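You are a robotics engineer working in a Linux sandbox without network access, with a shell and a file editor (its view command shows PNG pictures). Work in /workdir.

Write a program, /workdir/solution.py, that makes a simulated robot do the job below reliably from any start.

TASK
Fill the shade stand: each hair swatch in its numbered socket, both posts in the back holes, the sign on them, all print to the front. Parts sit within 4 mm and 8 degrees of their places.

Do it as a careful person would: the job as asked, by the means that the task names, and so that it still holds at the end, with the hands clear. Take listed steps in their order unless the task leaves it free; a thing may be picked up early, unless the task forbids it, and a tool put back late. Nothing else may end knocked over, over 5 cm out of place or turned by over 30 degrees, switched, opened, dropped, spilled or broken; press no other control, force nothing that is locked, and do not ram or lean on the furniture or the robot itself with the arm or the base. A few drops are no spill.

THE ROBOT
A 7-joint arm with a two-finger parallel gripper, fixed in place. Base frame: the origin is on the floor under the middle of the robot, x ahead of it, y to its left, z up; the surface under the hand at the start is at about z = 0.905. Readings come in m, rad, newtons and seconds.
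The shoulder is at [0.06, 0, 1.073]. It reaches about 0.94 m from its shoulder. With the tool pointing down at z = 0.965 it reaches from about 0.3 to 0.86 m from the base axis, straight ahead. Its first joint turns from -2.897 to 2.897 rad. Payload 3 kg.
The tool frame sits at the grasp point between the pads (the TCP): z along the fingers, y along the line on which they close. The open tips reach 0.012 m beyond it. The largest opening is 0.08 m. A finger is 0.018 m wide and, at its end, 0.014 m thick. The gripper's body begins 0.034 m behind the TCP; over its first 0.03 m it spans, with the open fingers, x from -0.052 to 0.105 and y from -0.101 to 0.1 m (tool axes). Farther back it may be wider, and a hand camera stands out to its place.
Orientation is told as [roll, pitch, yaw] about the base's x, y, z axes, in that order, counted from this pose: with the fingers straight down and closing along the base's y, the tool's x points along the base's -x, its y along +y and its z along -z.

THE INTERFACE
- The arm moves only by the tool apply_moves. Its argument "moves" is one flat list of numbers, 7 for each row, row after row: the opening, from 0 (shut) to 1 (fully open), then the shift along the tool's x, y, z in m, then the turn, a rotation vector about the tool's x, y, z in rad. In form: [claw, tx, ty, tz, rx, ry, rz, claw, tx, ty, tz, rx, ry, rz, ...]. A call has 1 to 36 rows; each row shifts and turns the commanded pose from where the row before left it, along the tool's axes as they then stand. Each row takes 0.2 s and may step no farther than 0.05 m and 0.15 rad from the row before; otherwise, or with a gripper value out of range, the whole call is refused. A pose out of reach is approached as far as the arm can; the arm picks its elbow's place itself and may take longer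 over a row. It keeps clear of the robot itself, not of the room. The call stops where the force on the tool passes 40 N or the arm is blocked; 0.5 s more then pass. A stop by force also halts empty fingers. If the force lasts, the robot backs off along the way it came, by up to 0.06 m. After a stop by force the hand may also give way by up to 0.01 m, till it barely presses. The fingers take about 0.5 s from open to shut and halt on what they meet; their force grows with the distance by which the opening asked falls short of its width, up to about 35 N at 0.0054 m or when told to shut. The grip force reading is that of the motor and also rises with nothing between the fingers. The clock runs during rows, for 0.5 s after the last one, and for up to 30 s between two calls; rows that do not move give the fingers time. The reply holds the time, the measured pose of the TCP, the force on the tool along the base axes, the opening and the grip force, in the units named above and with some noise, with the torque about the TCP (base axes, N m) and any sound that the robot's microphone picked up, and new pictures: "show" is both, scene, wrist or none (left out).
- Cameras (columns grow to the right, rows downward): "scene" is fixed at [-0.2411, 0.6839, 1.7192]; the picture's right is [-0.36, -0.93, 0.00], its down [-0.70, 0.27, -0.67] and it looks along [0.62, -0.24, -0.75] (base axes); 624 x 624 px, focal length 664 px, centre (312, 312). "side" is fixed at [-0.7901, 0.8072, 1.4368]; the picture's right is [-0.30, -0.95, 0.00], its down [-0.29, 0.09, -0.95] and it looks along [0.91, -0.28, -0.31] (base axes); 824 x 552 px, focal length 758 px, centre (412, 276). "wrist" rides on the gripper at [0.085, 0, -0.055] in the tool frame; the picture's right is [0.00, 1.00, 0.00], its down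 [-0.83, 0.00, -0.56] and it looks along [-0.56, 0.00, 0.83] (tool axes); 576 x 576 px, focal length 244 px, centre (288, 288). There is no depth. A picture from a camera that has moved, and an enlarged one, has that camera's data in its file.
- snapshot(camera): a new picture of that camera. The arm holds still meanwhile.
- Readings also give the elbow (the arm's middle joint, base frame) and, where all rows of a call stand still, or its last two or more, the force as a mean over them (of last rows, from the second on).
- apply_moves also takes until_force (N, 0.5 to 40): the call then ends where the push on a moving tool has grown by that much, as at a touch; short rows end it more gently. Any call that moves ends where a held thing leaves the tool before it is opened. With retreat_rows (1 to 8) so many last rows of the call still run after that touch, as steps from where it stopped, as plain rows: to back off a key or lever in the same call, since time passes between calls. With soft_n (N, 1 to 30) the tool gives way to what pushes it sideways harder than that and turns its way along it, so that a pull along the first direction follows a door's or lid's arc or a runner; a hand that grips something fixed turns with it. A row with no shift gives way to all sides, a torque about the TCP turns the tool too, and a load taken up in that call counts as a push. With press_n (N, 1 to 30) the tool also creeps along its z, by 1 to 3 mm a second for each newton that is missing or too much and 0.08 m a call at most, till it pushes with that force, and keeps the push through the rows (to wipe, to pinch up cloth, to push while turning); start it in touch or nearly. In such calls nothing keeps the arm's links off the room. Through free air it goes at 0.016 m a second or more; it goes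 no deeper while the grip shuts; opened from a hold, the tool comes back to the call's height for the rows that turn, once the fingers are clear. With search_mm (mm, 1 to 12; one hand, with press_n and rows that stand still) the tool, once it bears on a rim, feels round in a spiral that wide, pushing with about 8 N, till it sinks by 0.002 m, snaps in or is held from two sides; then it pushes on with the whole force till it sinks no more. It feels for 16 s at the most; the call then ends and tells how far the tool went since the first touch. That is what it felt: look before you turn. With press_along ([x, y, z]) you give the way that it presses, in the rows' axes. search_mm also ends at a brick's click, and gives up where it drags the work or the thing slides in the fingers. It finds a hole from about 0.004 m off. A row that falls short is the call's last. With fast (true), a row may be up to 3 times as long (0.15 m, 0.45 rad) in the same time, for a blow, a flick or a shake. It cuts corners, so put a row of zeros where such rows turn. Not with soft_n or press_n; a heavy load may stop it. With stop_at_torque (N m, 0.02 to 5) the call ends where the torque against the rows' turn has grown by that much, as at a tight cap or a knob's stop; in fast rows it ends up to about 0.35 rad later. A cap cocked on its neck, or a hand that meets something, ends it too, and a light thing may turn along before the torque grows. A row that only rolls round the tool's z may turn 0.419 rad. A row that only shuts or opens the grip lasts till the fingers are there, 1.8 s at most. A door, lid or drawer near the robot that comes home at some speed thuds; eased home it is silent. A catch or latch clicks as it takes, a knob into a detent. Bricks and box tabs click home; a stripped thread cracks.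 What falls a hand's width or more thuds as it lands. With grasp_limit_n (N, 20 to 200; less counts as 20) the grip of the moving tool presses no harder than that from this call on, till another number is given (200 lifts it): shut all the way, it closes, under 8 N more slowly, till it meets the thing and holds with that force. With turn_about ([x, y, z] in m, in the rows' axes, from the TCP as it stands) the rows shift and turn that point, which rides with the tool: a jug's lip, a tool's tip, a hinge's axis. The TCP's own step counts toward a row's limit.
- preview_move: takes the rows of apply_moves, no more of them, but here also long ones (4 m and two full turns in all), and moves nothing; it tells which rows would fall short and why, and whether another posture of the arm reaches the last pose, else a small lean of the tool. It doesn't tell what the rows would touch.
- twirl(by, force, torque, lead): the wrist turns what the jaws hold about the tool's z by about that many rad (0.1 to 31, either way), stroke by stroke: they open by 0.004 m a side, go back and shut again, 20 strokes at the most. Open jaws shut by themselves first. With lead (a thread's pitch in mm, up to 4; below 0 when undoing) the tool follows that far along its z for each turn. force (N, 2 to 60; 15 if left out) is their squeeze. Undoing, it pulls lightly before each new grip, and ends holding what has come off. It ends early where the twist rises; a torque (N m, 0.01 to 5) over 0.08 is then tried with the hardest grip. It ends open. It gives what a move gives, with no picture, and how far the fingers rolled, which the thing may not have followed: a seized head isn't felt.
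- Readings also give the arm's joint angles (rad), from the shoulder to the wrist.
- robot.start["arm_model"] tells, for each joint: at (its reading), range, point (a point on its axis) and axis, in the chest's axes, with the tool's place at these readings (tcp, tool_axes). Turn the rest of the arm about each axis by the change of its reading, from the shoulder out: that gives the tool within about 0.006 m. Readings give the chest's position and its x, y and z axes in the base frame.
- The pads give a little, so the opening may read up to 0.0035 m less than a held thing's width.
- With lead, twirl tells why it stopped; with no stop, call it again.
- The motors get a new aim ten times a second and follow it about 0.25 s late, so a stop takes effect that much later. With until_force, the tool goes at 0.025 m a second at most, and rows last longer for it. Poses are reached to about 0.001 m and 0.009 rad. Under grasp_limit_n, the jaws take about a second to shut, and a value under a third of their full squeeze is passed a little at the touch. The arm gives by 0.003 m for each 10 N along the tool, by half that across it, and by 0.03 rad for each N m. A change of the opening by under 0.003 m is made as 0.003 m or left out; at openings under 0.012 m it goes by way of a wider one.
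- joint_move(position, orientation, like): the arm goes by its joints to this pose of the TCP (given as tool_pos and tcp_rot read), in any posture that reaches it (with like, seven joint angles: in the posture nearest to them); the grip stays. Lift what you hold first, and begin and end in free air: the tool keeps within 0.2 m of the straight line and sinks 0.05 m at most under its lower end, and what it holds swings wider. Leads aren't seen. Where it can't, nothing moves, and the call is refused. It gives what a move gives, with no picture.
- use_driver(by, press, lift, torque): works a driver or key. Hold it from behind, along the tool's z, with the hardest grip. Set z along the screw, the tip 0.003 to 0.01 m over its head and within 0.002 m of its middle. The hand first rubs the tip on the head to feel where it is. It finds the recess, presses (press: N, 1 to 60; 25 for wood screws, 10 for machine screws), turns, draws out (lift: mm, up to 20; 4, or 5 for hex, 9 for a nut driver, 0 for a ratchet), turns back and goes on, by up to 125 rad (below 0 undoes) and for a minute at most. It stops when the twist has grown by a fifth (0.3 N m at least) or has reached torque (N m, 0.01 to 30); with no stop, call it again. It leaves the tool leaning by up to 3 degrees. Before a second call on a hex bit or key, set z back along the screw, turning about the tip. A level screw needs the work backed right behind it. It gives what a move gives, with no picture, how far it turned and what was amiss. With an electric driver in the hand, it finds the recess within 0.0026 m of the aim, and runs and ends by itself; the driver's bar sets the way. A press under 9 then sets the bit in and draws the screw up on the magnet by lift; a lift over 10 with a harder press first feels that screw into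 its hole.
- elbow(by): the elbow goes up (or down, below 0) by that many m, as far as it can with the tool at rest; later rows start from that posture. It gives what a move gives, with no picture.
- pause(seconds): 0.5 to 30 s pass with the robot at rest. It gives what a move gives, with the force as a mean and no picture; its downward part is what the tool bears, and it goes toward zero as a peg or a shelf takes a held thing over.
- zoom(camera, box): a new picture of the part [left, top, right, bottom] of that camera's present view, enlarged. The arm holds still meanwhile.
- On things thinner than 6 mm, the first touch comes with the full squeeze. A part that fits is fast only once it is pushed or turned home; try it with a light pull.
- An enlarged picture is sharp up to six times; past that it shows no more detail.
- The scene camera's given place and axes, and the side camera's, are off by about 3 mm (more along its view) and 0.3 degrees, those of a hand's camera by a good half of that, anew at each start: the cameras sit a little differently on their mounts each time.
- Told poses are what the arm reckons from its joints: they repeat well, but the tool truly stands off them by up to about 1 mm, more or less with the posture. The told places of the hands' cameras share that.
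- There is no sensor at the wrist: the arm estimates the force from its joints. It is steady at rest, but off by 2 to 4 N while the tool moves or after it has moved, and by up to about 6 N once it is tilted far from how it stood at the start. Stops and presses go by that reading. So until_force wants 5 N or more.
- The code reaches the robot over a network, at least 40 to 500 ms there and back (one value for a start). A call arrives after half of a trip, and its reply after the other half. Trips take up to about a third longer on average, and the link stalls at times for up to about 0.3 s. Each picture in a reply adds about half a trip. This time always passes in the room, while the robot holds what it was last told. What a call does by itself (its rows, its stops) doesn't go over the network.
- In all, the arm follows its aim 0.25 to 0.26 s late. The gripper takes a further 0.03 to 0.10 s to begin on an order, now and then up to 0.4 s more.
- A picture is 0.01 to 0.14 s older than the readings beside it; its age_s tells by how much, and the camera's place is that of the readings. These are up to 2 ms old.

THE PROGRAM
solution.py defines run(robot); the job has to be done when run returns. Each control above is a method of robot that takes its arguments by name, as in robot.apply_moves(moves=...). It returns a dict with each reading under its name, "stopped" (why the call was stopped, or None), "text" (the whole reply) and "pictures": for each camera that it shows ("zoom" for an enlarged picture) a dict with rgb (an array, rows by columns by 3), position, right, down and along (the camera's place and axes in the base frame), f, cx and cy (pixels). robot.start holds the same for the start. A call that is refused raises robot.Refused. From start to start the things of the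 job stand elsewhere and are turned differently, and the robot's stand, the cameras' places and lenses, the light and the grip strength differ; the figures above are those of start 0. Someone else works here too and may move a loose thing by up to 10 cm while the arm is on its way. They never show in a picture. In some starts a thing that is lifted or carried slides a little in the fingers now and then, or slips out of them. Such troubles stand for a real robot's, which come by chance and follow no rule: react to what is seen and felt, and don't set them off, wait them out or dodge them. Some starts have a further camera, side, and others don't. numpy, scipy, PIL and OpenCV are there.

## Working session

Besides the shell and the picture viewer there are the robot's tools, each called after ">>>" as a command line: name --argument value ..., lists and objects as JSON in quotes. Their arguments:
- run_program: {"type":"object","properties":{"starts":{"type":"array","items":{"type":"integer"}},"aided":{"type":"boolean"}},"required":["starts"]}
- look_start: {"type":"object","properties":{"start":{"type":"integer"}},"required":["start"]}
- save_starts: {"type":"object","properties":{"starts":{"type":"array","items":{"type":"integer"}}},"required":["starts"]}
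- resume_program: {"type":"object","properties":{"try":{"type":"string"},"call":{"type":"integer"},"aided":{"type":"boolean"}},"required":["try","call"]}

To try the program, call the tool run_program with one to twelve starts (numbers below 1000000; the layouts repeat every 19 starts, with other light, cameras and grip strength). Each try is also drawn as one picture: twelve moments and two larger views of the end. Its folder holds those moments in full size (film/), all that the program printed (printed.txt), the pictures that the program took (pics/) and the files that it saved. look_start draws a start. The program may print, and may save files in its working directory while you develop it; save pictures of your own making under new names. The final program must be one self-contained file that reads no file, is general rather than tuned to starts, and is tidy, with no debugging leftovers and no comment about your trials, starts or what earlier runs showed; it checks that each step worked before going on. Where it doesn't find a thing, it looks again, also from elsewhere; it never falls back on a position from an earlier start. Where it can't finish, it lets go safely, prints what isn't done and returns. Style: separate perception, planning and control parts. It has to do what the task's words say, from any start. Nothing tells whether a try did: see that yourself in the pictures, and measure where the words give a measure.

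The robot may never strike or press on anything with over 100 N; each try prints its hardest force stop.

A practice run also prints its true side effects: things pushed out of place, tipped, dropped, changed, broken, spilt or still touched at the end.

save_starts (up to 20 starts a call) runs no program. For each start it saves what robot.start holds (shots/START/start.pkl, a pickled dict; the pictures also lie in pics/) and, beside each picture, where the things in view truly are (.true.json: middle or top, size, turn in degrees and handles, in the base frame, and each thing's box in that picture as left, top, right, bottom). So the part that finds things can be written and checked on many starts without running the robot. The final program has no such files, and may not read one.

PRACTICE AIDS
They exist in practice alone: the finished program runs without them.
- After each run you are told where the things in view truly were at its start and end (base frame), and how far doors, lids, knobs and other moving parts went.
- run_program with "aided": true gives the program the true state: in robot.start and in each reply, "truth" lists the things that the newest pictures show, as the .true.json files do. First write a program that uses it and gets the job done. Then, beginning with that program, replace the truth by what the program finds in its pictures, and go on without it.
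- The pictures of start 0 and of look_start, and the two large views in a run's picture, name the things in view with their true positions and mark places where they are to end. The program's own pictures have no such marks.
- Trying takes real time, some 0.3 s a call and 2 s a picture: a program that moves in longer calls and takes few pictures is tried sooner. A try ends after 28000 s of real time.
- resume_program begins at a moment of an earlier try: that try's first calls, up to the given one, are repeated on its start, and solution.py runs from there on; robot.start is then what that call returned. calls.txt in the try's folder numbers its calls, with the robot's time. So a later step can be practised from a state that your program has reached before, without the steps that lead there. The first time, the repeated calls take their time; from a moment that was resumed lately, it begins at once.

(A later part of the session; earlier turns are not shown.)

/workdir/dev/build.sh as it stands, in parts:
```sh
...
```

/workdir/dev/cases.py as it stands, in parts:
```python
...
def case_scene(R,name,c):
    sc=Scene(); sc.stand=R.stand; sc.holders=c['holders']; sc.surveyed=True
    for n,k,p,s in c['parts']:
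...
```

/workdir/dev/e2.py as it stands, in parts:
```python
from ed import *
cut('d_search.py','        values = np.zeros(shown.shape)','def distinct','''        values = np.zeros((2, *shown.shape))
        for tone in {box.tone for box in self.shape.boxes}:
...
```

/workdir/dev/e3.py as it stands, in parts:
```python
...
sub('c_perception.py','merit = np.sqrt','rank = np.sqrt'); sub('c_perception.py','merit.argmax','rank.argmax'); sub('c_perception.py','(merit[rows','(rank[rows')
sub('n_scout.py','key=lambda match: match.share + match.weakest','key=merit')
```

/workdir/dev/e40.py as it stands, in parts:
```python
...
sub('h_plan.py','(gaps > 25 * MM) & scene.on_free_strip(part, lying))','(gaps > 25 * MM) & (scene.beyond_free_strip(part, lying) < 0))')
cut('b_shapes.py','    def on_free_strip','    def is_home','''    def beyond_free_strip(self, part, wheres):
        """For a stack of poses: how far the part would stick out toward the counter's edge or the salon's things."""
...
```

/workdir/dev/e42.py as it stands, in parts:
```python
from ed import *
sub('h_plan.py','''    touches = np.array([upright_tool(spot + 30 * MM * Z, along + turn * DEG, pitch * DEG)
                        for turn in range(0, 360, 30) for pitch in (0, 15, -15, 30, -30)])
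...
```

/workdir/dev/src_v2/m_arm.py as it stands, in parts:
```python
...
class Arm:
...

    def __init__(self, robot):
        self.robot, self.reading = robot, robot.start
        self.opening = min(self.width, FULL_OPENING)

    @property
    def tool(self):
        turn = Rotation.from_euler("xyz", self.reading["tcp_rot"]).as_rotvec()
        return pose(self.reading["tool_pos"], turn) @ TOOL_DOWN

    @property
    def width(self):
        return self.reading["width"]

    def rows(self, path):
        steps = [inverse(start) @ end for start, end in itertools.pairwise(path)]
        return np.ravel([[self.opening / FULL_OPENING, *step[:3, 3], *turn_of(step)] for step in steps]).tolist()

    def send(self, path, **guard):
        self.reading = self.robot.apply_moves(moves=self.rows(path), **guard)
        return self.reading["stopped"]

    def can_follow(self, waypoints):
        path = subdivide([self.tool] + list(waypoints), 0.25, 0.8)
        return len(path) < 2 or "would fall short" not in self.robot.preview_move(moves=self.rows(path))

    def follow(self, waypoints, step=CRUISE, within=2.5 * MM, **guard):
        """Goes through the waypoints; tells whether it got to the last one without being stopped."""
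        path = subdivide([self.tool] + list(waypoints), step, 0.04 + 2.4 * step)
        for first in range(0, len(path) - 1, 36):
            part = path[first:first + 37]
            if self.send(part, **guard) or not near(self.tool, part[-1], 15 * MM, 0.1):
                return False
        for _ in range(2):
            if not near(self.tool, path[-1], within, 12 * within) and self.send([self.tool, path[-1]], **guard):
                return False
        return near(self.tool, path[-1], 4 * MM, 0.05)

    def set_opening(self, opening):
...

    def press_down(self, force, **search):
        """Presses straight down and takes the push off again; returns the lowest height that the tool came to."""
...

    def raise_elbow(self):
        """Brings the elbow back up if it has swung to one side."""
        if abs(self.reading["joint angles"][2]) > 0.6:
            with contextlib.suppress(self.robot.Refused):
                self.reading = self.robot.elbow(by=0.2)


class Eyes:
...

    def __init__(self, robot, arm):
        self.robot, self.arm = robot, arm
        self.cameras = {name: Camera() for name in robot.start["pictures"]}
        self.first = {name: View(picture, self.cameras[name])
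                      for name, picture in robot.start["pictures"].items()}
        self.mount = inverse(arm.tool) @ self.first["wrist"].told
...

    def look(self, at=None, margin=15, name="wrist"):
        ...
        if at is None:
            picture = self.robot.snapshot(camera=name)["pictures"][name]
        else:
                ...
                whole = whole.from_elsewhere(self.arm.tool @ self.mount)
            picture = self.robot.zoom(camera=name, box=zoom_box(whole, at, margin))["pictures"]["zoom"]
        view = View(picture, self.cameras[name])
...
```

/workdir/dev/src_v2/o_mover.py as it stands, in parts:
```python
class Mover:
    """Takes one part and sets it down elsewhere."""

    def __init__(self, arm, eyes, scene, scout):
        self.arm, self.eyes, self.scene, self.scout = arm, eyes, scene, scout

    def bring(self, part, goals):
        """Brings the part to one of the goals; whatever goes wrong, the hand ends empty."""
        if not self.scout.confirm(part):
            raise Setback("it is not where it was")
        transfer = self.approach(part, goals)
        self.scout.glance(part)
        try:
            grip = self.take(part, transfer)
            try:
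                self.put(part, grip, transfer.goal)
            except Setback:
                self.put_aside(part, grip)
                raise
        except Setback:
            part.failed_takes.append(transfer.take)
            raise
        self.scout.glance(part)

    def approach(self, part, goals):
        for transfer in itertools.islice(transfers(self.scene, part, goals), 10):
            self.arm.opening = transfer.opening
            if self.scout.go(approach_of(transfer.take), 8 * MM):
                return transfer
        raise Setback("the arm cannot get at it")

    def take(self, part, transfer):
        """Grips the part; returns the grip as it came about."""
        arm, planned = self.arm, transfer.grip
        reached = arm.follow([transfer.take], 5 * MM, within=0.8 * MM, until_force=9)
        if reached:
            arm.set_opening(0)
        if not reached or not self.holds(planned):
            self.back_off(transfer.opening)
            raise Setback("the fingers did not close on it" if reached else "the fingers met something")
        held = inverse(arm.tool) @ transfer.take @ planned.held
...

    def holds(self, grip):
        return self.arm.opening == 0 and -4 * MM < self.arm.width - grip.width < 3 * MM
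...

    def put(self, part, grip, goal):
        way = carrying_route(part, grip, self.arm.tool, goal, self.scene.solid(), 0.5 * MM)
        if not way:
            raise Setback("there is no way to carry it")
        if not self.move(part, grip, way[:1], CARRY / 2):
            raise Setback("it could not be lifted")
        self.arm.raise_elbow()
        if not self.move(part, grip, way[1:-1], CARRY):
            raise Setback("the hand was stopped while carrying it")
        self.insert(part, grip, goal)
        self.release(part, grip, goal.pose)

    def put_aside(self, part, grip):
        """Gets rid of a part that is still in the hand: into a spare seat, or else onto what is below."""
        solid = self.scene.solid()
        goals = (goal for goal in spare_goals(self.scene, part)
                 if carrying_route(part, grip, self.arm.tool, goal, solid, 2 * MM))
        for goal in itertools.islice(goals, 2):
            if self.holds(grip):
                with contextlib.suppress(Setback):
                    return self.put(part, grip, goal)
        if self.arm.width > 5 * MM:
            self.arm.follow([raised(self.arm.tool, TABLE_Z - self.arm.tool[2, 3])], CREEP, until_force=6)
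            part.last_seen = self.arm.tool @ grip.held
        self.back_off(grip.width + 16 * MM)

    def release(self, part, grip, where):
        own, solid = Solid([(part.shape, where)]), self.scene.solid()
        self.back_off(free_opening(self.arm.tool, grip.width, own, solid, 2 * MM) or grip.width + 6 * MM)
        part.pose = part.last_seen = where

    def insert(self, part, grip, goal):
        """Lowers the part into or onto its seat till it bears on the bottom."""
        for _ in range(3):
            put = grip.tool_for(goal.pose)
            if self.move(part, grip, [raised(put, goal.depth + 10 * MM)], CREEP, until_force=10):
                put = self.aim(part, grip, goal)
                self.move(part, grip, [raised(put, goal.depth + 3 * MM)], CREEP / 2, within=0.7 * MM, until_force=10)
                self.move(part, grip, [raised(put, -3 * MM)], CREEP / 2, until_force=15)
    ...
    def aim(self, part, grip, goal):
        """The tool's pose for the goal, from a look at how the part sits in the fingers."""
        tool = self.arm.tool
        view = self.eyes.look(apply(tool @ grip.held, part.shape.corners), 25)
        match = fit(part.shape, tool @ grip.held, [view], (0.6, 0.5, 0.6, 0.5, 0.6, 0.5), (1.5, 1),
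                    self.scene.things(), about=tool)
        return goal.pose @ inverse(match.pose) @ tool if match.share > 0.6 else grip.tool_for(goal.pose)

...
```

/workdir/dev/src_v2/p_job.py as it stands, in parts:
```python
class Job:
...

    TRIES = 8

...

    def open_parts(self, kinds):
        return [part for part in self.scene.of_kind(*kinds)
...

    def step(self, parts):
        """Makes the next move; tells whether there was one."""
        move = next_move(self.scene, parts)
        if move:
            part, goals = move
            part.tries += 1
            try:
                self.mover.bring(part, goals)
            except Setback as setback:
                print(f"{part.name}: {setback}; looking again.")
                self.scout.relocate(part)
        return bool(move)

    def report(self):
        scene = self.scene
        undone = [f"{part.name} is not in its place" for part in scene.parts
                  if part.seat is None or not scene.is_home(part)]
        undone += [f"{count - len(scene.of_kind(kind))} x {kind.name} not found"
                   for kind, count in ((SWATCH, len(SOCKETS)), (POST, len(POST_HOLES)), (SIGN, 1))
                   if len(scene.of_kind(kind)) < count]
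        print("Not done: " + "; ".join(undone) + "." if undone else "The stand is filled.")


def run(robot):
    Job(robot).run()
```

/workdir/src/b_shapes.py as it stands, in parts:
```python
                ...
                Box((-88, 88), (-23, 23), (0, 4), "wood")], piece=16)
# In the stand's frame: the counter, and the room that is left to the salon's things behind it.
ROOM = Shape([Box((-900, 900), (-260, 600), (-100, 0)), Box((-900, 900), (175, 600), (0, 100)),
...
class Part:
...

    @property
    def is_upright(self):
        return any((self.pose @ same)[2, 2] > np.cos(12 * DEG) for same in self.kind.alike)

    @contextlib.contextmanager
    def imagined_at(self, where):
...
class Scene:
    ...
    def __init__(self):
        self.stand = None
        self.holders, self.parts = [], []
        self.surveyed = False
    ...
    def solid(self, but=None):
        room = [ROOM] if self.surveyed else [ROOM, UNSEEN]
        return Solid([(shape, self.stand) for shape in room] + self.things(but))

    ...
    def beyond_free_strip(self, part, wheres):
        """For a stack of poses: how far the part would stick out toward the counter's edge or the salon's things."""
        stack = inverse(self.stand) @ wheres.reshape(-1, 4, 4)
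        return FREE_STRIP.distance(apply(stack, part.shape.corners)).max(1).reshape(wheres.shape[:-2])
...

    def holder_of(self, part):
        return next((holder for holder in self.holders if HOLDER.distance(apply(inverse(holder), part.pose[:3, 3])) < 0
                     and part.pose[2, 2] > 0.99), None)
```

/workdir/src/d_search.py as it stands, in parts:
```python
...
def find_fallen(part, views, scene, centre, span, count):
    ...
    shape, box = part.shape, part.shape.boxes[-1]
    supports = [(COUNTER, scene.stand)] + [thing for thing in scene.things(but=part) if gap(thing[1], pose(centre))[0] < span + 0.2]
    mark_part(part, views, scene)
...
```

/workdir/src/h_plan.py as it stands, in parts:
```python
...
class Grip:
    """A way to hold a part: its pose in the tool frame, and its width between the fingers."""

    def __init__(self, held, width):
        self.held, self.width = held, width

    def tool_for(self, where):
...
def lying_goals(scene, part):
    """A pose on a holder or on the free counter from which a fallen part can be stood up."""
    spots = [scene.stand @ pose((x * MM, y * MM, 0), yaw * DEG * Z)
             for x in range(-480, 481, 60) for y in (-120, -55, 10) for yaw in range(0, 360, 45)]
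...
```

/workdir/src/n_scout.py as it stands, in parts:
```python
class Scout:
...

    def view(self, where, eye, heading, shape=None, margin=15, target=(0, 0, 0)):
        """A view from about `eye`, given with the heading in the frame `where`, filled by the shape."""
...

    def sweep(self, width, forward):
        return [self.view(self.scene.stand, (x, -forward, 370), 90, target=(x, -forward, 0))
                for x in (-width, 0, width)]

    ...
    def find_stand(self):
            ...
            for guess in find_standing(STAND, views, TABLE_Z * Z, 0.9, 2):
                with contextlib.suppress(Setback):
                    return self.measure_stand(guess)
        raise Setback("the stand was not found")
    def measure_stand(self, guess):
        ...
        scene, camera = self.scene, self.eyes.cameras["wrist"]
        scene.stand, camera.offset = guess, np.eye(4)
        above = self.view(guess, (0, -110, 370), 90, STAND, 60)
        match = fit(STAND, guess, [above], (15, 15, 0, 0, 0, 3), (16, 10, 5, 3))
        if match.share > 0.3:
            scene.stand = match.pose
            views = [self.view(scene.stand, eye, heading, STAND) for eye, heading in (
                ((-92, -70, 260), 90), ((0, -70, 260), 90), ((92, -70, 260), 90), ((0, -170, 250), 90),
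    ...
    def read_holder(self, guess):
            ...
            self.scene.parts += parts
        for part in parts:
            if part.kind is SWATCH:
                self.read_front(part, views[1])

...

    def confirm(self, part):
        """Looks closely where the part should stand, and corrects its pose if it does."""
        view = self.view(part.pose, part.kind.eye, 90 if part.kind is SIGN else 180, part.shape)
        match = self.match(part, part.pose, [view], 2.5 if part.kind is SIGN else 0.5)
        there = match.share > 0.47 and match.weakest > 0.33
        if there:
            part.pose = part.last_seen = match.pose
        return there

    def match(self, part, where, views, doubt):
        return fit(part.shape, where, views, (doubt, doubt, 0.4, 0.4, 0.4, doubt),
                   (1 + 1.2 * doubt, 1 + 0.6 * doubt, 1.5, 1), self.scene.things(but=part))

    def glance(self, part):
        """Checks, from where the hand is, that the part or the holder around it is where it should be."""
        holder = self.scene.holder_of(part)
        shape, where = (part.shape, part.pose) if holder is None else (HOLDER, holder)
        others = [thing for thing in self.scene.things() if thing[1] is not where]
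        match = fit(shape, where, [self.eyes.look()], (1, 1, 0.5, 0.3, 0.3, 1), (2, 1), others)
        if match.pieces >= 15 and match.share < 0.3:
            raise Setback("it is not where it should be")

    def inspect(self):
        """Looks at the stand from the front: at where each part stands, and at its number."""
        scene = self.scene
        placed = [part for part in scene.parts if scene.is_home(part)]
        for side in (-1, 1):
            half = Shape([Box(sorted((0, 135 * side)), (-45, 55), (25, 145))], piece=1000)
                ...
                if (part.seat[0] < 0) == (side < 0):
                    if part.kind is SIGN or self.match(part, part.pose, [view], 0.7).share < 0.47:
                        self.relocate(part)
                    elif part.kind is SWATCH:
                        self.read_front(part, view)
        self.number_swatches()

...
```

View /workdir/v/a.png

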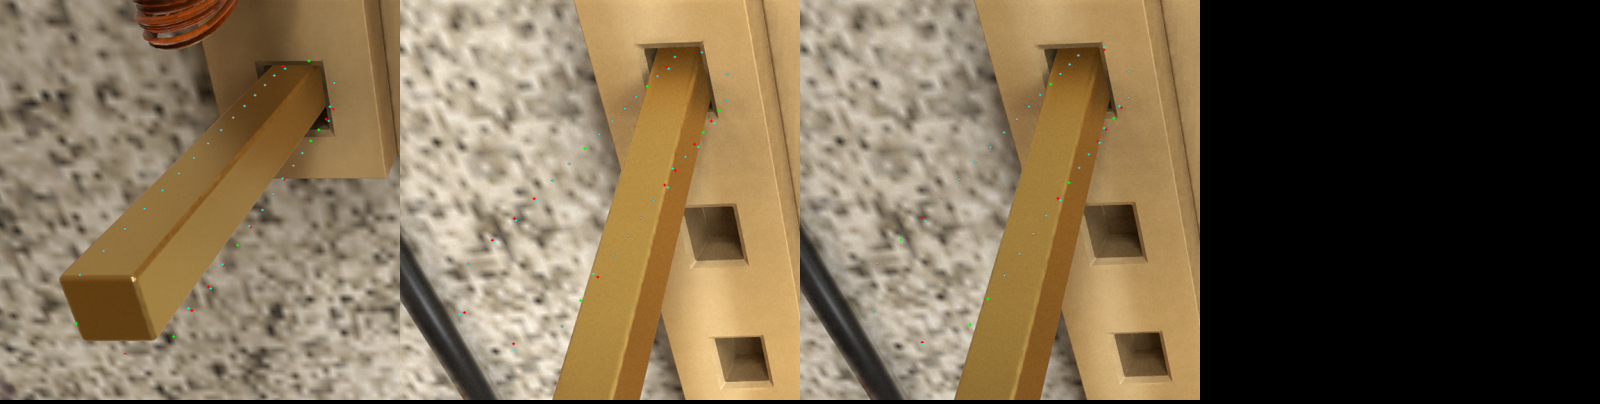

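```bash
cd /workdir/dev; cat > e43.py <<'EOF'
from ed import *
# ---- scene
cut('b_shapes.py','''    @property
    def is_upright''','    @contextlib.contextmanager','''    @property
    def is_upright(self):
        return self.pose[2, 2] > np.cos(12 * DEG)

''')
sub('b_shapes.py','''        self.stand = None
        self.holders''','''        self.stand = self.counter = None
        self.holders''')
sub('b_shapes.py','''Solid([(shape, self.stand) for shape in room]''','''Solid([(shape, self.counter) for shape in room]''')
sub('b_shapes.py','''stack = inverse(self.stand) @ wheres''','''stack = inverse(self.counter) @ wheres''')
sub('b_shapes.py',"# In the stand's frame: the counter,","# In the frame where the stand is first found: the counter,")
cut('b_shapes.py','    def holder_of',None,'''    def holder_of(self, part):
        foot = part.pose[:3, 3]
        return next((holder for holder in self.holders if HOLDER.distance(apply(inverse(holder), foot)) < 0), None)

    def riders(self):
        """The parts that stand or lie on the stand."""
        return [part for part in self.parts if part.pose is not None and (self.is_home(part) or all(
            abs(apply(inverse(self.stand) @ part.pose, part.shape.centre)[:2]) < STAND.corners.max(0)[:2]))]


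''')
sub('d_search.py','[(COUNTER, scene.stand)]','[(COUNTER, scene.counter)]')
sub('h_plan.py','spots = [scene.stand @ pose((x * MM','spots = [scene.counter @ pose((x * MM')
# ---- arm
sub('m_arm.py','''    def rows(self, path):''','''    def call(self, control, **arguments):
        try:
            return getattr(self.robot, control)(**arguments)
        except self.robot.Refused as refusal:
            raise Setback(f"the robot refused {control} ({refusal})") from refusal

    def rows(self, path):''')
sub('m_arm.py','self.robot.apply_moves(moves=self.rows(path), **guard)','self.call("apply_moves", moves=self.rows(path), **guard)')
sub('m_arm.py','self.robot.preview_move(moves=self.rows(path))','self.call("preview_move", moves=self.rows(path))')
sub('m_arm.py','''            with contextlib.suppress(self.robot.Refused):
                self.reading = self.robot.elbow(by=0.2)''','''            with contextlib.suppress(Setback):
                self.reading = self.call("elbow", by=0.2)''')
cut('m_arm.py','    def press_down','    def raise_elbow','''    def press_down(self, force, shift=(0, 0, 0), **search):
        """Presses straight down, through a shift if any, and takes the push off; returns the tool's lowest height."""
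        path = [moved(self.tool, np.multiply(share, shift)) for share in np.linspace(0, 1, 37 if any(shift) else 11)]
        self.send(path, press_n=force, press_along=(-Z @ self.tool[:3, :3]).tolist(), **search)
        height, push = self.tool[2, 3], self.reading["contact_force"][2]
        if push > 5:
            self.send([self.tool, raised(self.tool, (push - 3) * 0.4 * MM)])
        return min(height, self.tool[2, 3])

''')
sub('m_arm.py','''    def __init__(self, robot, arm):
        self.robot, self.arm = robot, arm
        self.cameras = {name: Camera() for name in robot.start["pictures"]}
        self.first = {name: View(picture, self.cameras[name])
                      for name, picture in robot.start["pictures"].items()}''','''    def __init__(self, arm):
        self.arm, pictures = arm, arm.reading["pictures"]
        self.cameras = {name: Camera() for name in pictures}
        self.first = {name: View(picture, self.cameras[name]) for name, picture in pictures.items()}''')
sub('m_arm.py','self.robot.snapshot(camera=name)','self.arm.call("snapshot", camera=name)')
sub('m_arm.py','self.robot.zoom(camera=name, box=','self.arm.call("zoom", camera=name, box=')
# ---- scout
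cut('n_scout.py','    def go(','    def view(','''    def go(self, goal, margin=20 * MM, further=()):
        """Takes the empty hand to the pose, over everything, if the arm can get there and `further` from there."""
        opening, solid = max(self.arm.opening, self.arm.width), self.scene.solid()
        for floor in (TABLE_Z + 0.15, 0):
            way = route(self.arm.tool, goal, opening, solid, margin, floor)
            if way and self.arm.can_follow(way + list(further)):
                if not self.arm.follow(way):
                    raise Setback("the empty hand was stopped on its way")
                return True
        return False

''')
sub('n_scout.py','''    def sweep(self, width, forward):
        return [self.view(self.scene.stand, (x, -forward, 370), 90, target=(x, -forward, 0))
''','''    def views_of(self, where, low, high, eyes):
        """Views of the room between two corners (mm), from those of the eyes and headings that are in reach."""
        region, views = Shape([Box(*zip(low, high))], piece=1000), []
        for eye, heading in eyes:
            with contextlib.suppress(Setback):
                views.append(self.view(where, eye, heading, region, 0))
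        if len(views) < 2:
            raise Setback("too few places to look from are in reach")
        return views

    def sweep(self, width, forward):
        return [self.view(self.scene.counter, (x, -forward, 370), 90, target=(x, -forward, 0))
''')
sub('n_scout.py','''        scene.stand, camera.offset = guess, np.eye(4)
''','''        scene.stand, scene.counter, camera.offset = guess, guess, np.eye(4)
''')
sub('n_scout.py','''                    scene.stand = match.pose
                    self.numerals''','''                    scene.stand = scene.counter = match.pose
                    self.numerals''')
sub('n_scout.py','''        for part in parts:
            if part.kind is SWATCH:''','''        for part in parts:
            part.colours = colours_of(part.shape, part.pose, views)
            if part.kind is SWATCH:''')
cut('n_scout.py','    def confirm(','    def match(','''    def confirm(self, part):
        """Looks closely where the part should be, and corrects its pose if it is there."""
        if not part.is_upright:
            return self.measure(part, [part.pose])
        view = self.view(part.pose, part.kind.eye, 90 if part.kind is SIGN else 180, part.shape)
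        match = self.match(part, part.pose, [view], 2.5 if part.kind is SIGN else 0.5)
        there = match.share > 0.47 and match.weakest > 0.33
        if there:
            part.pose = part.last_seen = match.pose
        return there

    def measure(self, part, guesses):
        """Looks from several sides for a part that is roughly in one of these poses; tells whether it is."""
        where = pose(apply(guesses[0], part.shape.centre), yaw_of(self.scene.counter) * Z)
        corners = apply(inverse(where) @ np.array(guesses), part.shape.corners).reshape(-1, 3) / MM
        eyes = [((x, y, 180 + corners[:, 2].max()), 90) for x, y in ((-80, -30), (0, -120), (80, -30), (0, 20))]
        views = self.views_of(where, corners.min(0) - 10, corners.max(0) + 10, eyes)
        match = fit_freely(part.shape, guesses, views, self.scene.things(but=part))
        if match.share > 0.6:
            part.pose = part.last_seen = max((match.pose @ same for same in part.kind.alike),
                                             key=lambda turned: 3 * turned[2, 2] + turned[:, 0] @ where[:, 0])
        return match.share > 0.6

''')
cut('n_scout.py','    def glance(','    def inspect(','''    def glance(self, shape, where, also=()):
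        """Checks, from where the hand is, that the shape is in that pose; `also` lists more that may hide it."""
        others = [thing for thing in self.scene.things() if thing[1] is not where] + list(also)
        match = fit(shape, where, [self.eyes.look()], (1, 1, 0.5, 0.3, 0.3, 1), (2, 1), others)
        if match.pieces >= 15 and match.share < 0.3:
            raise Setback("the stand has been moved" if shape is STAND else "it is not where it should be")

    def glance_at(self, part):
        holder = self.scene.holder_of(part) if part.is_upright else None
        self.glance(*((part.shape, part.pose) if holder is None else (HOLDER, holder)))

''')
sub('n_scout.py','''                    if part.kind is SIGN or self.match(part, part.pose, [view], 0.7).share < 0.47:
                        self.relocate(part)
                    elif part.kind is SWATCH:
                        self.read_front(part, view)
''','''                    if part.kind is SIGN or self.match(part, part.pose, [view], 0.7).share < 0.47:
                        doubtful.append(part)
                    elif part.kind is SWATCH:
                        self.read_front(part, view)
        for part in doubtful:
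            if not self.confirm(part):
                self.relocate(part)
''')
sub('n_scout.py','''        placed = [part for part in scene.parts if scene.is_home(part)]
''','''        placed, doubtful = [part for part in scene.parts if scene.is_home(part)], []
''')
cut('n_scout.py','    def look_around(',None,'''    def follow_stand(self):
        """Checks that the stand is where it was; if not, finds it again, with the parts on it."""
        scene, before, riders = self.scene, self.scene.stand, self.scene.riders()

        def match(guess, views, doubt):
            load = [(part.shape, guess @ inverse(before) @ part.pose) for part in riders]
            return fit(STAND, guess, views, (doubt, doubt, 0, 0, 0, doubt / 4), (1 + doubt, 1 + doubt / 2, 2, 1), load)

        def views_of(guess):
            return [self.view(guess, (x, -120, 350), 90, STAND, 30) for x in (-70, 70)]

        found = match(before, views_of(before), 3)
        if found.share < 0.5 or found.weakest < 0.3:
            for guess in find_standing(STAND, self.sweep(120, 110), before[:3, 3], 0.3, 3):
                views = views_of(guess)
                found = max(found, match(match(guess, views, 10).pose, views, 2), key=merit)
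        if found.share < 0.5:
            raise Setback("the stand is no longer to be found")
        if not near(found.pose, before, 1.2 * MM, 0.5 * DEG):
            scene.stand = found.pose
            for part in riders:
                part.pose = part.last_seen = found.pose @ inverse(before) @ part.pose

    def relocate(self, part):
        """Finds a part again after a setback; its pose is None if it is nowhere to be seen."""
        scene = self.scene
        self.go(raised(self.arm.tool, max(TABLE_Z + 0.25 - self.arm.tool[2, 3], 0)), 0)
        self.follow_stand()
        if part.pose is not None and self.confirm(part):
            return
        part.pose = None
        if part.kind is SIGN:
            any(self.find_sign(part, self.sweep(*spread), 0.6) for spread in ((250, 110), (380, 60)))
        elif any(self.measure(part, guesses) for guesses in self.guesses_for(part)):
            if part.is_upright and part.kind is SWATCH:
                self.read_front(part)

    def guesses_for(self, part):
        """Sets of rough poses for a lost part: in a seat below where it was last seen, then ever farther off."""
        scene, last = self.scene, part.last_seen
        leans = [pose(turn=(x * DEG, y * DEG, 0)) for x in (0, 3.5, -3.5) for y in (0, 3.5, -3.5)]
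        seats = [goal.pose for goal in spare_goals(scene, part)]

        def seated(where):
            seat = min(seats, key=lambda seat: np.hypot(*(seat - where)[:2, 3]) + gap(seat, where)[1] * MM, default=None)
            close = seat is not None and np.hypot(*(seat - where)[:2, 3]) < 12 * MM and where[2, 2] > 0.9
            return [seat @ lean for lean in leans] if close else []

        if seated(last):
            yield seated(last)
        spots = sorted((apply(scene.counter, (x, -0.04, 0)) for x in (-0.4, -0.135, 0.135, 0.4)),
                       key=lambda spot: np.linalg.norm(spot - last[:3, 3]))
        ring = [((-110 * np.cos(turn * DEG), -110 * np.sin(turn * DEG), 300), turn) for turn in range(90, 450, 72)]
        for spot in [apply(last, part.shape.centre)] + spots:
            where = pose((*spot[:2], TABLE_Z + 20 * MM), yaw_of(scene.counter) * Z)
            try:
                views = self.views_of(where, (-130, -130, -10), (130, 130, 10), ring)
            except Setback:
                continue
            found = [guess for guess, score in find_fallen(part, views, scene, spot, 0.17, 3) if score > 0.35]
            if found:
                around = [guess for guess in found if near(*(end @ pose(part.shape.centre) for end in (guess, found[0])), 0.03, 4)]
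                yield around + seated(max((found[0] @ same for same in part.kind.alike), key=lambda turned: turned[2, 2]))


''')
# ---- mover
cut('o_mover.py','class Mover','    def holds(','''class Mover:
    """Takes one part and sets it down elsewhere."""

    def __init__(self, arm, eyes, scene, scout):
        self.arm, self.eyes, self.scene, self.scout = arm, eyes, scene, scout

    def bring(self, part, goals):
        """Brings the part to one of the goals; whatever goes wrong, the hand ends empty."""
        if not self.scout.confirm(part):
            raise Setback("it is not where it was")
        transfer, had_fallen = self.approach(part, goals), not part.is_upright
        self.scout.glance_at(part)
        try:
            grip = self.take(part, transfer)
            try:
                self.put(part, grip, transfer.goal)
            except Setback:
                self.put_aside(part, grip)
                raise
        except Setback:
            part.failed_takes.append(transfer.take)
            raise
        if part.is_upright:
            self.scout.glance_at(part)
            if had_fallen and part.kind is SWATCH:
                self.scout.read_front(part)

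    def drag(self, part, touch, shift):
        """Draws a lying part along the counter under the tips of the shut fingers."""
        arm, before = self.arm, apply(part.pose, part.shape.centre)
        if not self.scout.confirm(part):
            raise Setback("it is not where it was")
        touch = moved(touch, apply(part.pose, part.shape.centre) - before)
        arm.set_opening(0)
        if not self.scout.go(raised(touch, 40 * MM), 8 * MM, further=[touch, moved(touch, shift)]):
            raise Setback("the arm cannot get at it")
        arm.follow([raised(touch, -5 * MM)], CREEP, until_force=6)
        on_it = near(arm.tool, touch, 7 * MM, 0.05)
        if on_it:
            arm.press_down(7, shift)
            part.pose = part.last_seen = dragged_pose(Drag(part, touch, (arm.tool - touch)[:3, 3] * (1, 1, 0)))
        arm.follow([raised(arm.tool, 40 * MM)], CARRY / 2)
        if not on_it or not self.scout.confirm(part):
            raise Setback("it did not follow the fingers")

    def approach(self, part, goals):
        for transfer in itertools.islice(transfers(self.scene, part, goals), 10):
            self.arm.opening = transfer.opening
            if self.scout.go(approach_of(transfer.take), 8 * MM, further=[transfer.take] + transfer.way):
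                return transfer
            part.failed_takes.append(transfer.take)
        raise Setback("the arm cannot get at it")

    def take(self, part, transfer):
        """Grips the part; returns the grip as it came about."""
        arm, planned = self.arm, transfer.grip
        reached = (arm.follow([transfer.take], 5 * MM, within=0.8 * MM, until_force=9)
                   or near(arm.tool, transfer.take, 2.5 * MM, 0.03))
        if reached:
            arm.set_opening(0)
        if not reached or not self.holds(planned):
            self.back_off(transfer.opening)
            raise Setback("the fingers did not close on it" if reached else "the fingers met something")
        held = inverse(arm.tool) @ transfer.take @ planned.held
        doubt = 1 if part.is_upright else 3
        part.pose = None
        return Grip(moved(held, (planned.held - held)[1, 3] * Y), planned.width, doubt)

''')
cut('o_mover.py','    def put(self','    def insert(','''    def put(self, part, grip, goal):
        arm, scene = self.arm, self.scene
        way = carrying_route(part, grip, arm.tool, goal, scene.solid())
        if not way:
            raise Setback("there is no way to carry it")
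        if not self.move(part, grip, way[:1], CARRY / 2):
            raise Setback("it could not be lifted")
        arm.raise_elbow()
        if not self.move(part, grip, way[1:-1], CARRY):
            raise Setback("the hand was stopped while carrying it")
        if scene.is_over_stand(goal.pose[:3, 3]):
            self.scout.glance(STAND, scene.stand, also=[(part.shape, part.last_seen)])
        if goal.depth:
            self.insert(part, grip, goal)
        else:
            self.move(part, grip, [way[-1]], CREEP, within=0.7 * MM, until_force=7)
        self.release(part, grip, goal.pose)

    def put_aside(self, part, grip):
        """Gets rid of a part that is still in the hand: into a holder, or else onto what is below."""
        arm, solid = self.arm, self.scene.solid()
        goals = (goal for goal in slot_goals(self.scene, part) if carrying_route(part, grip, arm.tool, goal, solid))
        for goal in itertools.islice(goals, 2) if self.holds(grip) else ():
            with contextlib.suppress(Setback):
                return self.put(part, grip, goal)
            if not self.holds(grip):
                break
        if arm.width > 5 * MM:
            arm.follow([raised(arm.tool, TABLE_Z - arm.tool[2, 3])], CREEP, until_force=6)
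            part.last_seen = arm.tool @ grip.held
        self.back_off(grip.width + 16 * MM)

    def release(self, part, grip, where):
        own, solid = Solid([(part.shape, self.arm.tool @ grip.held)]), self.scene.solid()
        self.back_off(best_openings(self.arm.tool[None], np.array([True]), grip.width, own, solid)[0][0])
        part.pose = part.last_seen = where

''')
sub('o_mover.py','''        tool = self.arm.tool
        view = self.eyes.look(apply(tool @ grip.held, part.shape.corners), 25)
        match = fit(part.shape, tool @ grip.held, [view], (0.6, 0.5, 0.6, 0.5, 0.6, 0.5), (1.5, 1),
                    self.scene.things(), about=tool)
''','''        tool, loose = self.arm.tool, 0.6 * grip.doubt
        view = self.eyes.look(apply(tool @ grip.held, part.shape.corners), 25)
        match = fit(part.shape, tool @ grip.held, [view], (loose, 0.5, loose, 0.5, loose, 0.5),
                    (0.5 + grip.doubt, 0.5 + grip.doubt / 2, 1), self.scene.things(), about=tool)
''')
sub('h_plan.py','''    """A way to hold a part: its pose in the tool frame, and its width between the fingers."""

    def __init__(self, held, width):
        self.held, self.width = held, width
''','''    """A way to hold a part: its pose in the tool frame, known to `doubt` mm, and its width between the fingers."""

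    def __init__(self, held, width, doubt=1):
        self.held, self.width, self.doubt = held, width, doubt
''')
cut('b_shapes.py','    def riders(self)',None,'''    def is_over_stand(self, point):
        return all(abs(apply(inverse(self.stand), point)[:2]) < STAND.corners.max(0)[:2])

    def riders(self):
        """The parts that stand or lie on the stand."""
        return [part for part in self.parts
                if part.pose is not None and self.is_over_stand(apply(part.pose, part.shape.centre))]


''')
# ---- job
cut('p_job.py','    def __init__(self, robot):','    def open_parts(','''    def __init__(self, robot):
        self.arm, self.scene = Arm(robot), Scene()
        eyes = Eyes(self.arm)
        self.scout = Scout(self.arm, eyes, self.scene)
        self.mover = Mover(self.arm, eyes, self.scene, self.scout)
        self.rest = self.arm.tool

    def run(self):
        try:
            self.scout.survey()
            self.complete(SWATCH)
            self.complete(SWATCH, POST)
            if sum(map(self.scene.is_home, self.scene.of_kind(POST))) == len(POST_HOLES):
                self.complete(SWATCH, POST, SIGN)
        except Setback as setback:
            print(f"Stopped: {setback}.")
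        with contextlib.suppress(Setback):
            self.withdraw()
        self.report()

    def complete(self, *kinds):
        """Brings all parts of these kinds home, as an inspection confirms."""
        for _ in range(4):
            while self.step(self.open_parts(kinds)):
                pass
            try:
                self.scout.inspect()
            except Setback as setback:
                print(f"Inspection: {setback}.")
            for part in self.scene.of_kind(*kinds):
                if part.pose is None and part.tries < self.TRIES:
                    part.tries += self.TRIES // 2
                    self.search(part)
            if not self.open_parts(kinds):
                return

''')
cut('p_job.py','    def step(','    def report(','''    def step(self, parts):
        """Makes the next move; tells whether there was one."""
        move = next_move(self.scene, parts)
        if move:
            move.part.tries += 1
            try:
                (self.mover.drag if isinstance(move, Drag) else self.mover.bring)(*move)
            except Setback as setback:
                print(f"{move.part.name}: {setback}; looking again.")
                self.search(move.part)
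        return bool(move)

    def search(self, part):
        try:
            self.scout.relocate(part)
        except Setback as setback:
            print(f"Search for {part.name}: {setback}.")

    def withdraw(self):
        """Takes the hand clear of everything, back to where it began."""
        if self.scene.stand is None or not self.scout.go(self.rest):
            self.arm.follow([raised(self.arm.tool, max(self.rest[2, 3] - self.arm.tool[2, 3], 0))], CARRY)

''')
sub('p_job.py','TRIES = 8','TRIES = 10')
sub('/workdir/dev/cases.py','sc.stand=R.stand;','sc.stand=sc.counter=R.stand;')
EOF
python e43.py; grep -n "stand" k32.py | head; cp -r ../src src_v3; ./build.sh dev/hook.py; python -m pyflakes ../solution.py 2>/dev/null | head
```

```text
4:def scene_of(T,stand):
5:    sc=Scene(); sc.stand=stand; sc.surveyed=True; sc.holders=true_holders(T); parts=[]
8:    posts=sorted([Part(POST,tpose(t,0.9105)) for t in T if 'post' in t['name']],key=lambda p:(inverse(stand)@p.pose)[0,3])
15:    if R.stand is None or d[-11:] in('/009_start0','/009_start2','/009_start3','/009_start4','/009_start5'): continue
16:    sc=scene_of(R.truth(0),R.stand); out=[]; t0=time.time()
1963 solution.py
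```

```bash
cd /workdir/dev; sed -i 's/sc=Scene(); sc.stand=stand;/sc=Scene(); sc.stand=sc.counter=stand;/' k32.py; cat > drop.py <<'EOF'


# ---- forced drops ----
_rng = np.random.default_rng(); _DROP = {}
_put = Mover.put
def _uvz(self, p): return (apply(inverse(self.scene.counter), p) / MM).round()
def _new_put(self, part, grip, goal):
    n = _DROP.setdefault(('n', id(part)), 0); _DROP['n', id(part)] += 1
    if _want(part, n):
        way = carrying_route(part, grip, self.arm.tool, goal, self.scene.solid())
        path = subdivide([self.arm.tool] + way[:-1] + [raised(way[-1], goal.depth + 10 * MM)], 15 * MM, 0.1)
        k = int(_rng.integers(2, len(path)))
        if k > 30: self.arm.follow(path[1:k - 20], CARRY); path = [self.arm.tool] + path[k - 20:]; k = 21
        rows = np.array(self.arm.rows(path[:k + 1])).reshape(-1, 7); rows[-1, 0] = (grip.width + 5 * MM) / 0.08
        rows = np.r_[rows, [[rows[-1, 0], 0, 0, 0, 0, 0, 0]] * 3]
        self.arm.reading = self.arm.robot.apply_moves(moves=rows.ravel().tolist())
        _NOTES.append(('dropped', part.name, (self.arm.tool @ grip.held).copy()))
        part.last_seen = self.arm.tool @ grip.held
        print(len(_REC.log), 'DROP', part.name, _uvz(self, part.last_seen[:3, 3]))
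        self.arm.robot.pause(seconds=1.0)
        self.arm.follow([raised(self.arm.tool, 25 * MM)]); self.arm.set_opening(0)
        raise Setback("it slipped out of the fingers")
    return _put(self, part, grip, goal)
Mover.put = _new_put
def _want(part, n):
    return n == 0 and part.kind is not SIGN and _rng.random() < (0.25 if part.kind is POST else 0.17)
EOF
cat > trace.py <<'EOF'


# ---- trace of recoveries ----
_colours = 'black brown red orange gold cream grey pink purple blue teal green'.split()
def _truth_of(scene, part):
    name = _colours[int(part.name.split()[1]) - 1] + ' hair swatch' if part.kind is SWATCH else 'gold sign post' if part.kind is POST else 'black shade sign'
    for l in _REC.log[::-1][:60]:
        ts = [t for t in l[2].get('truth', []) if t['name'] == name]
        known = [apply(p.pose, p.shape.centre) for p in scene.parts if p.pose is not None and p is not part]
        ts = [t for t in ts if min(np.linalg.norm(k - t['centre']) for k in known) > 0.006]
        if ts: return min(ts, key=lambda t: np.linalg.norm(np.array(t['centre'][:2]) - part.last_seen[:2, 3]))
def _where(scene, part):
    t = _truth_of(scene, part); s = 'lost' if part.pose is None else f"{(apply(inverse(scene.counter) @ part.pose, part.shape.centre) / MM).round()} tilt {np.arccos(part.pose[2, 2]) / DEG:.0f}"
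    if t: s += f" true {(apply(inverse(scene.counter), np.array(t['centre'])) / MM).round()} {t['tilt']}"
    return s
_reloc = Scout.relocate
def _new_reloc(self, part):
    a = len(_REC.log); _reloc(self, part); part._watch = True
    print('  ', a, len(_REC.log), 'found', part.name, _where(self.scene, part))
Scout.relocate = _new_reloc
_next = next_move
def next_move(scene, parts):
    t0 = _tm.process_time(); m = _next(scene, parts); dt = _tm.process_time() - t0
    _NOTES.append(('scene', 'next_move', dict(stand=scene.stand, counter=scene.counter, holders=list(scene.holders), parts=[(p.name, p.kind.name, p.pose, p.seat, p.tries) for p in scene.parts])))
    if m and (getattr(m.part, '_watch', 0) or m.part.makes_way_for):
        what = f"drag {((m.shift @ scene.counter[:3, :3]) / MM).round()}" if isinstance(m, Drag) else 'lay' if m.goals[0].depth == 0 else 'home' if near(m.goals[0].pose, scene.stand @ pose(m.part.seat), MM, 0.01) else 'slot'
        print('  ', len(_REC.log), m.part.name, what, f'{dt:.0f}s')
    if not m and parts: print('  ', len(_REC.log), 'no move for', [p.name for p in parts], f'{dt:.0f}s')
    return m
EOF
./build.sh dev/hook.py dev/trace.py dev/drop.py
```

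```text
2018 solution.py
```

>>> run_program --starts '[3,7]' --aided true

```text
start 3: the program crashed; ended at 79 s after 55 calls; force stops 0; side effects: none; picture: runs/015_start3/film.png
truly, at the start (base frame, m): black hair swatch middle [0.554, 0.197, 0.952], turned -40.0 degrees; brown hair swatch middle [0.152, 0.583, 0.952], turned -38.0 degrees; red hair swatch middle [0.577, 0.294, 0.952], turned -40.0 degrees; orange hair swatch middle [0.172, 0.681, 0.952], turned -38.0 degrees; gold hair swatch middle [0.082, 0.637, 0.952], turned -38.0 degrees; cream hair swatch middle [0.52, 0.225, 0.952], turned -40.0 degrees; grey hair swatch middle [0.207, 0.654, 0.952], turned -38.0 degrees; pink hair swatch middle [0.587, 0.169, 0.952], turned -40.0 degrees; purple hair swatch middle [0.186, 0.556, 0.952], turned -38.0 degrees; blue hair swatch middle [0.486, 0.253, 0.952], turned -40.0 degrees; teal hair swatch middle [0.611, 0.266, 0.952], turned -40.0 degrees; green hair swatch middle [0.117, 0.61, 0.952], turned -38.0 degrees; gold sign post middle [0.138, 0.708, 0.972], turned -38.0 degrees; gold sign post middle [0.645, 0.238, 0.972], turned -40.0 degrees; black shade sign middle [0.34, 0.359, 0.93], turned -41.0 degrees; black shade stand middle [0.409, 0.48, 0.935], turned -45.0 degrees
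truly, at the end (base frame, m): black hair swatch middle [0.554, 0.197, 0.952], turned -40.0 degrees; brown hair swatch middle [0.152, 0.583, 0.952], turned -38.0 degrees; red hair swatch middle [0.577, 0.294, 0.952], turned -40.0 degrees; orange hair swatch middle [0.172, 0.681, 0.952], turned -38.0 degrees; gold hair swatch middle [0.082, 0.637, 0.952], turned -38.0 degrees; cream hair swatch middle [0.52, 0.225, 0.952], turned -40.0 degrees; grey hair swatch middle [0.207, 0.654, 0.952], turned -38.0 degrees; pink hair swatch middle [0.587, 0.169, 0.952], turned -40.0 degrees; purple hair swatch middle [0.186, 0.556, 0.952], turned -38.0 degrees; blue hair swatch middle [0.486, 0.253, 0.952], turned -40.0 degrees; teal hair swatch middle [0.611, 0.266, 0.952], turned -40.0 degrees; green hair swatch middle [0.117, 0.61, 0.952], turned -38.0 degrees; gold sign post middle [0.138, 0.708, 0.972], turned -38.0 degrees; gold sign post middle [0.645, 0.238, 0.972], turned -40.0 degrees; black shade sign middle [0.34, 0.359, 0.93], turned -41.0 degrees; black shade stand middle [0.409, 0.48, 0.935], turned -45.0 degrees
cpu 21.0 calls 57
Traceback (most recent call last):
  File "solution.py", line 1960, in run
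    _run(rec)
    ~~~~^^^^^
  File "solution.py", line 1924, in run
    Job(robot).run()
    ~~~~~~~~~~~~~~^^
  File "solution.py", line 1860, in run
    self.complete(SWATCH)
    ~~~~~~~~~~~~~^^^^^^^^
  File "solution.py", line 1873, in complete
    while self.step(self.open_parts(kinds)):
          ~~~~~~~~~^^^^^^^^^^^^^^^^^^^^^^^^
  File "solution.py", line 1892, in step
    move = next_move(self.scene, parts)
  File "solution.py", line 1986, in next_move
    t0 = _tm.process_time(); m = _next(scene, parts); dt = _tm.process_time() - t0
                                 ~~~~~^^^^^^^^^^^^^^
  File "solution.py", line 1292, in next_move
    move = move_of(scene, part)
  File "solution.py", line 1188, in handy_home_move
    goals = home_goals(scene, part)
  File "solution.py", line 1104, in home_goals
    return free_goals(scene, part, [Goal(scene.stand @ pose(part.seat), part.kind.depth)] * part.is_upright)
                                   ~~~~~~~~~~~~~~~~~~~~~~~~~~~~~~~~~~~~~~~~~~~~~~~~~~~~~~~^~~~~~~~~~~~~~~~~
TypeError: can't multiply sequence by non-int of type 'numpy.bool'

start 7: the program crashed; ended at 68 s after 54 calls; force stops 0; side effects: none; picture: runs/015_start7/film.png
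truly, at the start (base frame, m): black hair swatch middle [0.623, 0.141, 0.952], turned -37.0 degrees; brown hair swatch middle [0.247, 0.511, 0.952], turned -34.0 degrees; red hair swatch middle [0.642, 0.239, 0.952], turned -37.0 degrees; orange hair swatch middle [0.261, 0.61, 0.952], turned -34.0 degrees; gold hair swatch middle [0.174, 0.561, 0.952], turned -34.0 degrees; cream hair swatch middle [0.588, 0.167, 0.952], turned -37.0 degrees; grey hair swatch middle [0.298, 0.585, 0.952], turned -34.0 degrees; pink hair swatch middle [0.658, 0.114, 0.952], turned -37.0 degrees; purple hair swatch middle [0.283, 0.486, 0.952], turned -34.0 degrees; blue hair swatch middle [0.553, 0.194, 0.952], turned -37.0 degrees; teal hair swatch middle [0.677, 0.212, 0.952], turned -37.0 degrees; green hair swatch middle [0.211, 0.536, 0.952], turned -34.0 degrees; gold sign post middle [0.225, 0.635, 0.972], turned -34.0 degrees; gold sign post middle [0.712, 0.186, 0.972], turned -37.0 degrees; black shade sign middle [0.368, 0.335, 0.93], turned -42.0 degrees; wooden swatch holder middle [0.254, 0.561, 0.916], turned -34.0 degrees
truly, at the end (base frame, m): black hair swatch middle [0.623, 0.141, 0.952], turned -37.0 degrees; brown hair swatch middle [0.247, 0.511, 0.952], turned -34.0 degrees; red hair swatch middle [0.642, 0.239, 0.952], turned -37.0 degrees; orange hair swatch middle [0.261, 0.61, 0.952], turned -34.0 degrees; gold hair swatch middle [0.174, 0.561, 0.952], turned -34.0 degrees; cream hair swatch middle [0.588, 0.167, 0.952], turned -37.0 degrees; grey hair swatch middle [0.298, 0.585, 0.952], turned -34.0 degrees; pink hair swatch middle [0.658, 0.114, 0.952], turned -37.0 degrees; purple hair swatch middle [0.283, 0.486, 0.952], turned -34.0 degrees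; blue hair swatch middle [0.553, 0.194, 0.952], turned -37.0 degrees; teal hair swatch middle [0.677, 0.212, 0.952], turned -37.0 degrees; green hair swatch middle [0.211, 0.536, 0.952], turned -34.0 degrees; gold sign post middle [0.225, 0.635, 0.972], turned -34.0 degrees; gold sign post middle [0.712, 0.186, 0.972], turned -37.0 degrees; black shade sign middle [0.368, 0.335, 0.93], turned -42.0 degrees; black shade stand middle [0.48, 0.41, 0.935], turned -45.0 degrees
cpu 21.3 calls 56
Traceback (most recent call last):
  File "solution.py", line 1960, in run
    _run(rec)
    ~~~~^^^^^
  File "solution.py", line 1924, in run
    Job(robot).run()
    ~~~~~~~~~~~~~~^^
  File "solution.py", line 1860, in run
    self.complete(SWATCH)
    ~~~~~~~~~~~~~^^^^^^^^
  File "solution.py", line 1873, in complete
    while self.step(self.open_parts(kinds)):
          ~~~~~~~~~^^^^^^^^^^^^^^^^^^^^^^^^
  File "solution.py", line 1892, in step
    move = next_move(self.scene, parts)
  File "solution.py", line 1986, in next_move
    t0 = _tm.process_time(); m = _next(scene, parts); dt = _tm.process_time() - t0
                                 ~~~~~^^^^^^^^^^^^^^
  File "solution.py", line 1292, in next_move
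    move = move_of(scene, part)
  File "solution.py", line 1188, in handy_home_move
    goals = home_goals(scene, part)
  File "solution.py", line 1104, in home_goals
    return free_goals(scene, part, [Goal(scene.stand @ pose(part.seat), part.kind.depth)] * part.is_upright)
                                   ~~~~~~~~~~~~~~~~~~~~~~~~~~~~~~~~~~~~~~~~~~~~~~~~~~~~~~~^~~~~~~~~~~~~~~~~
TypeError: can't multiply sequence by non-int of type 'numpy.bool'
```

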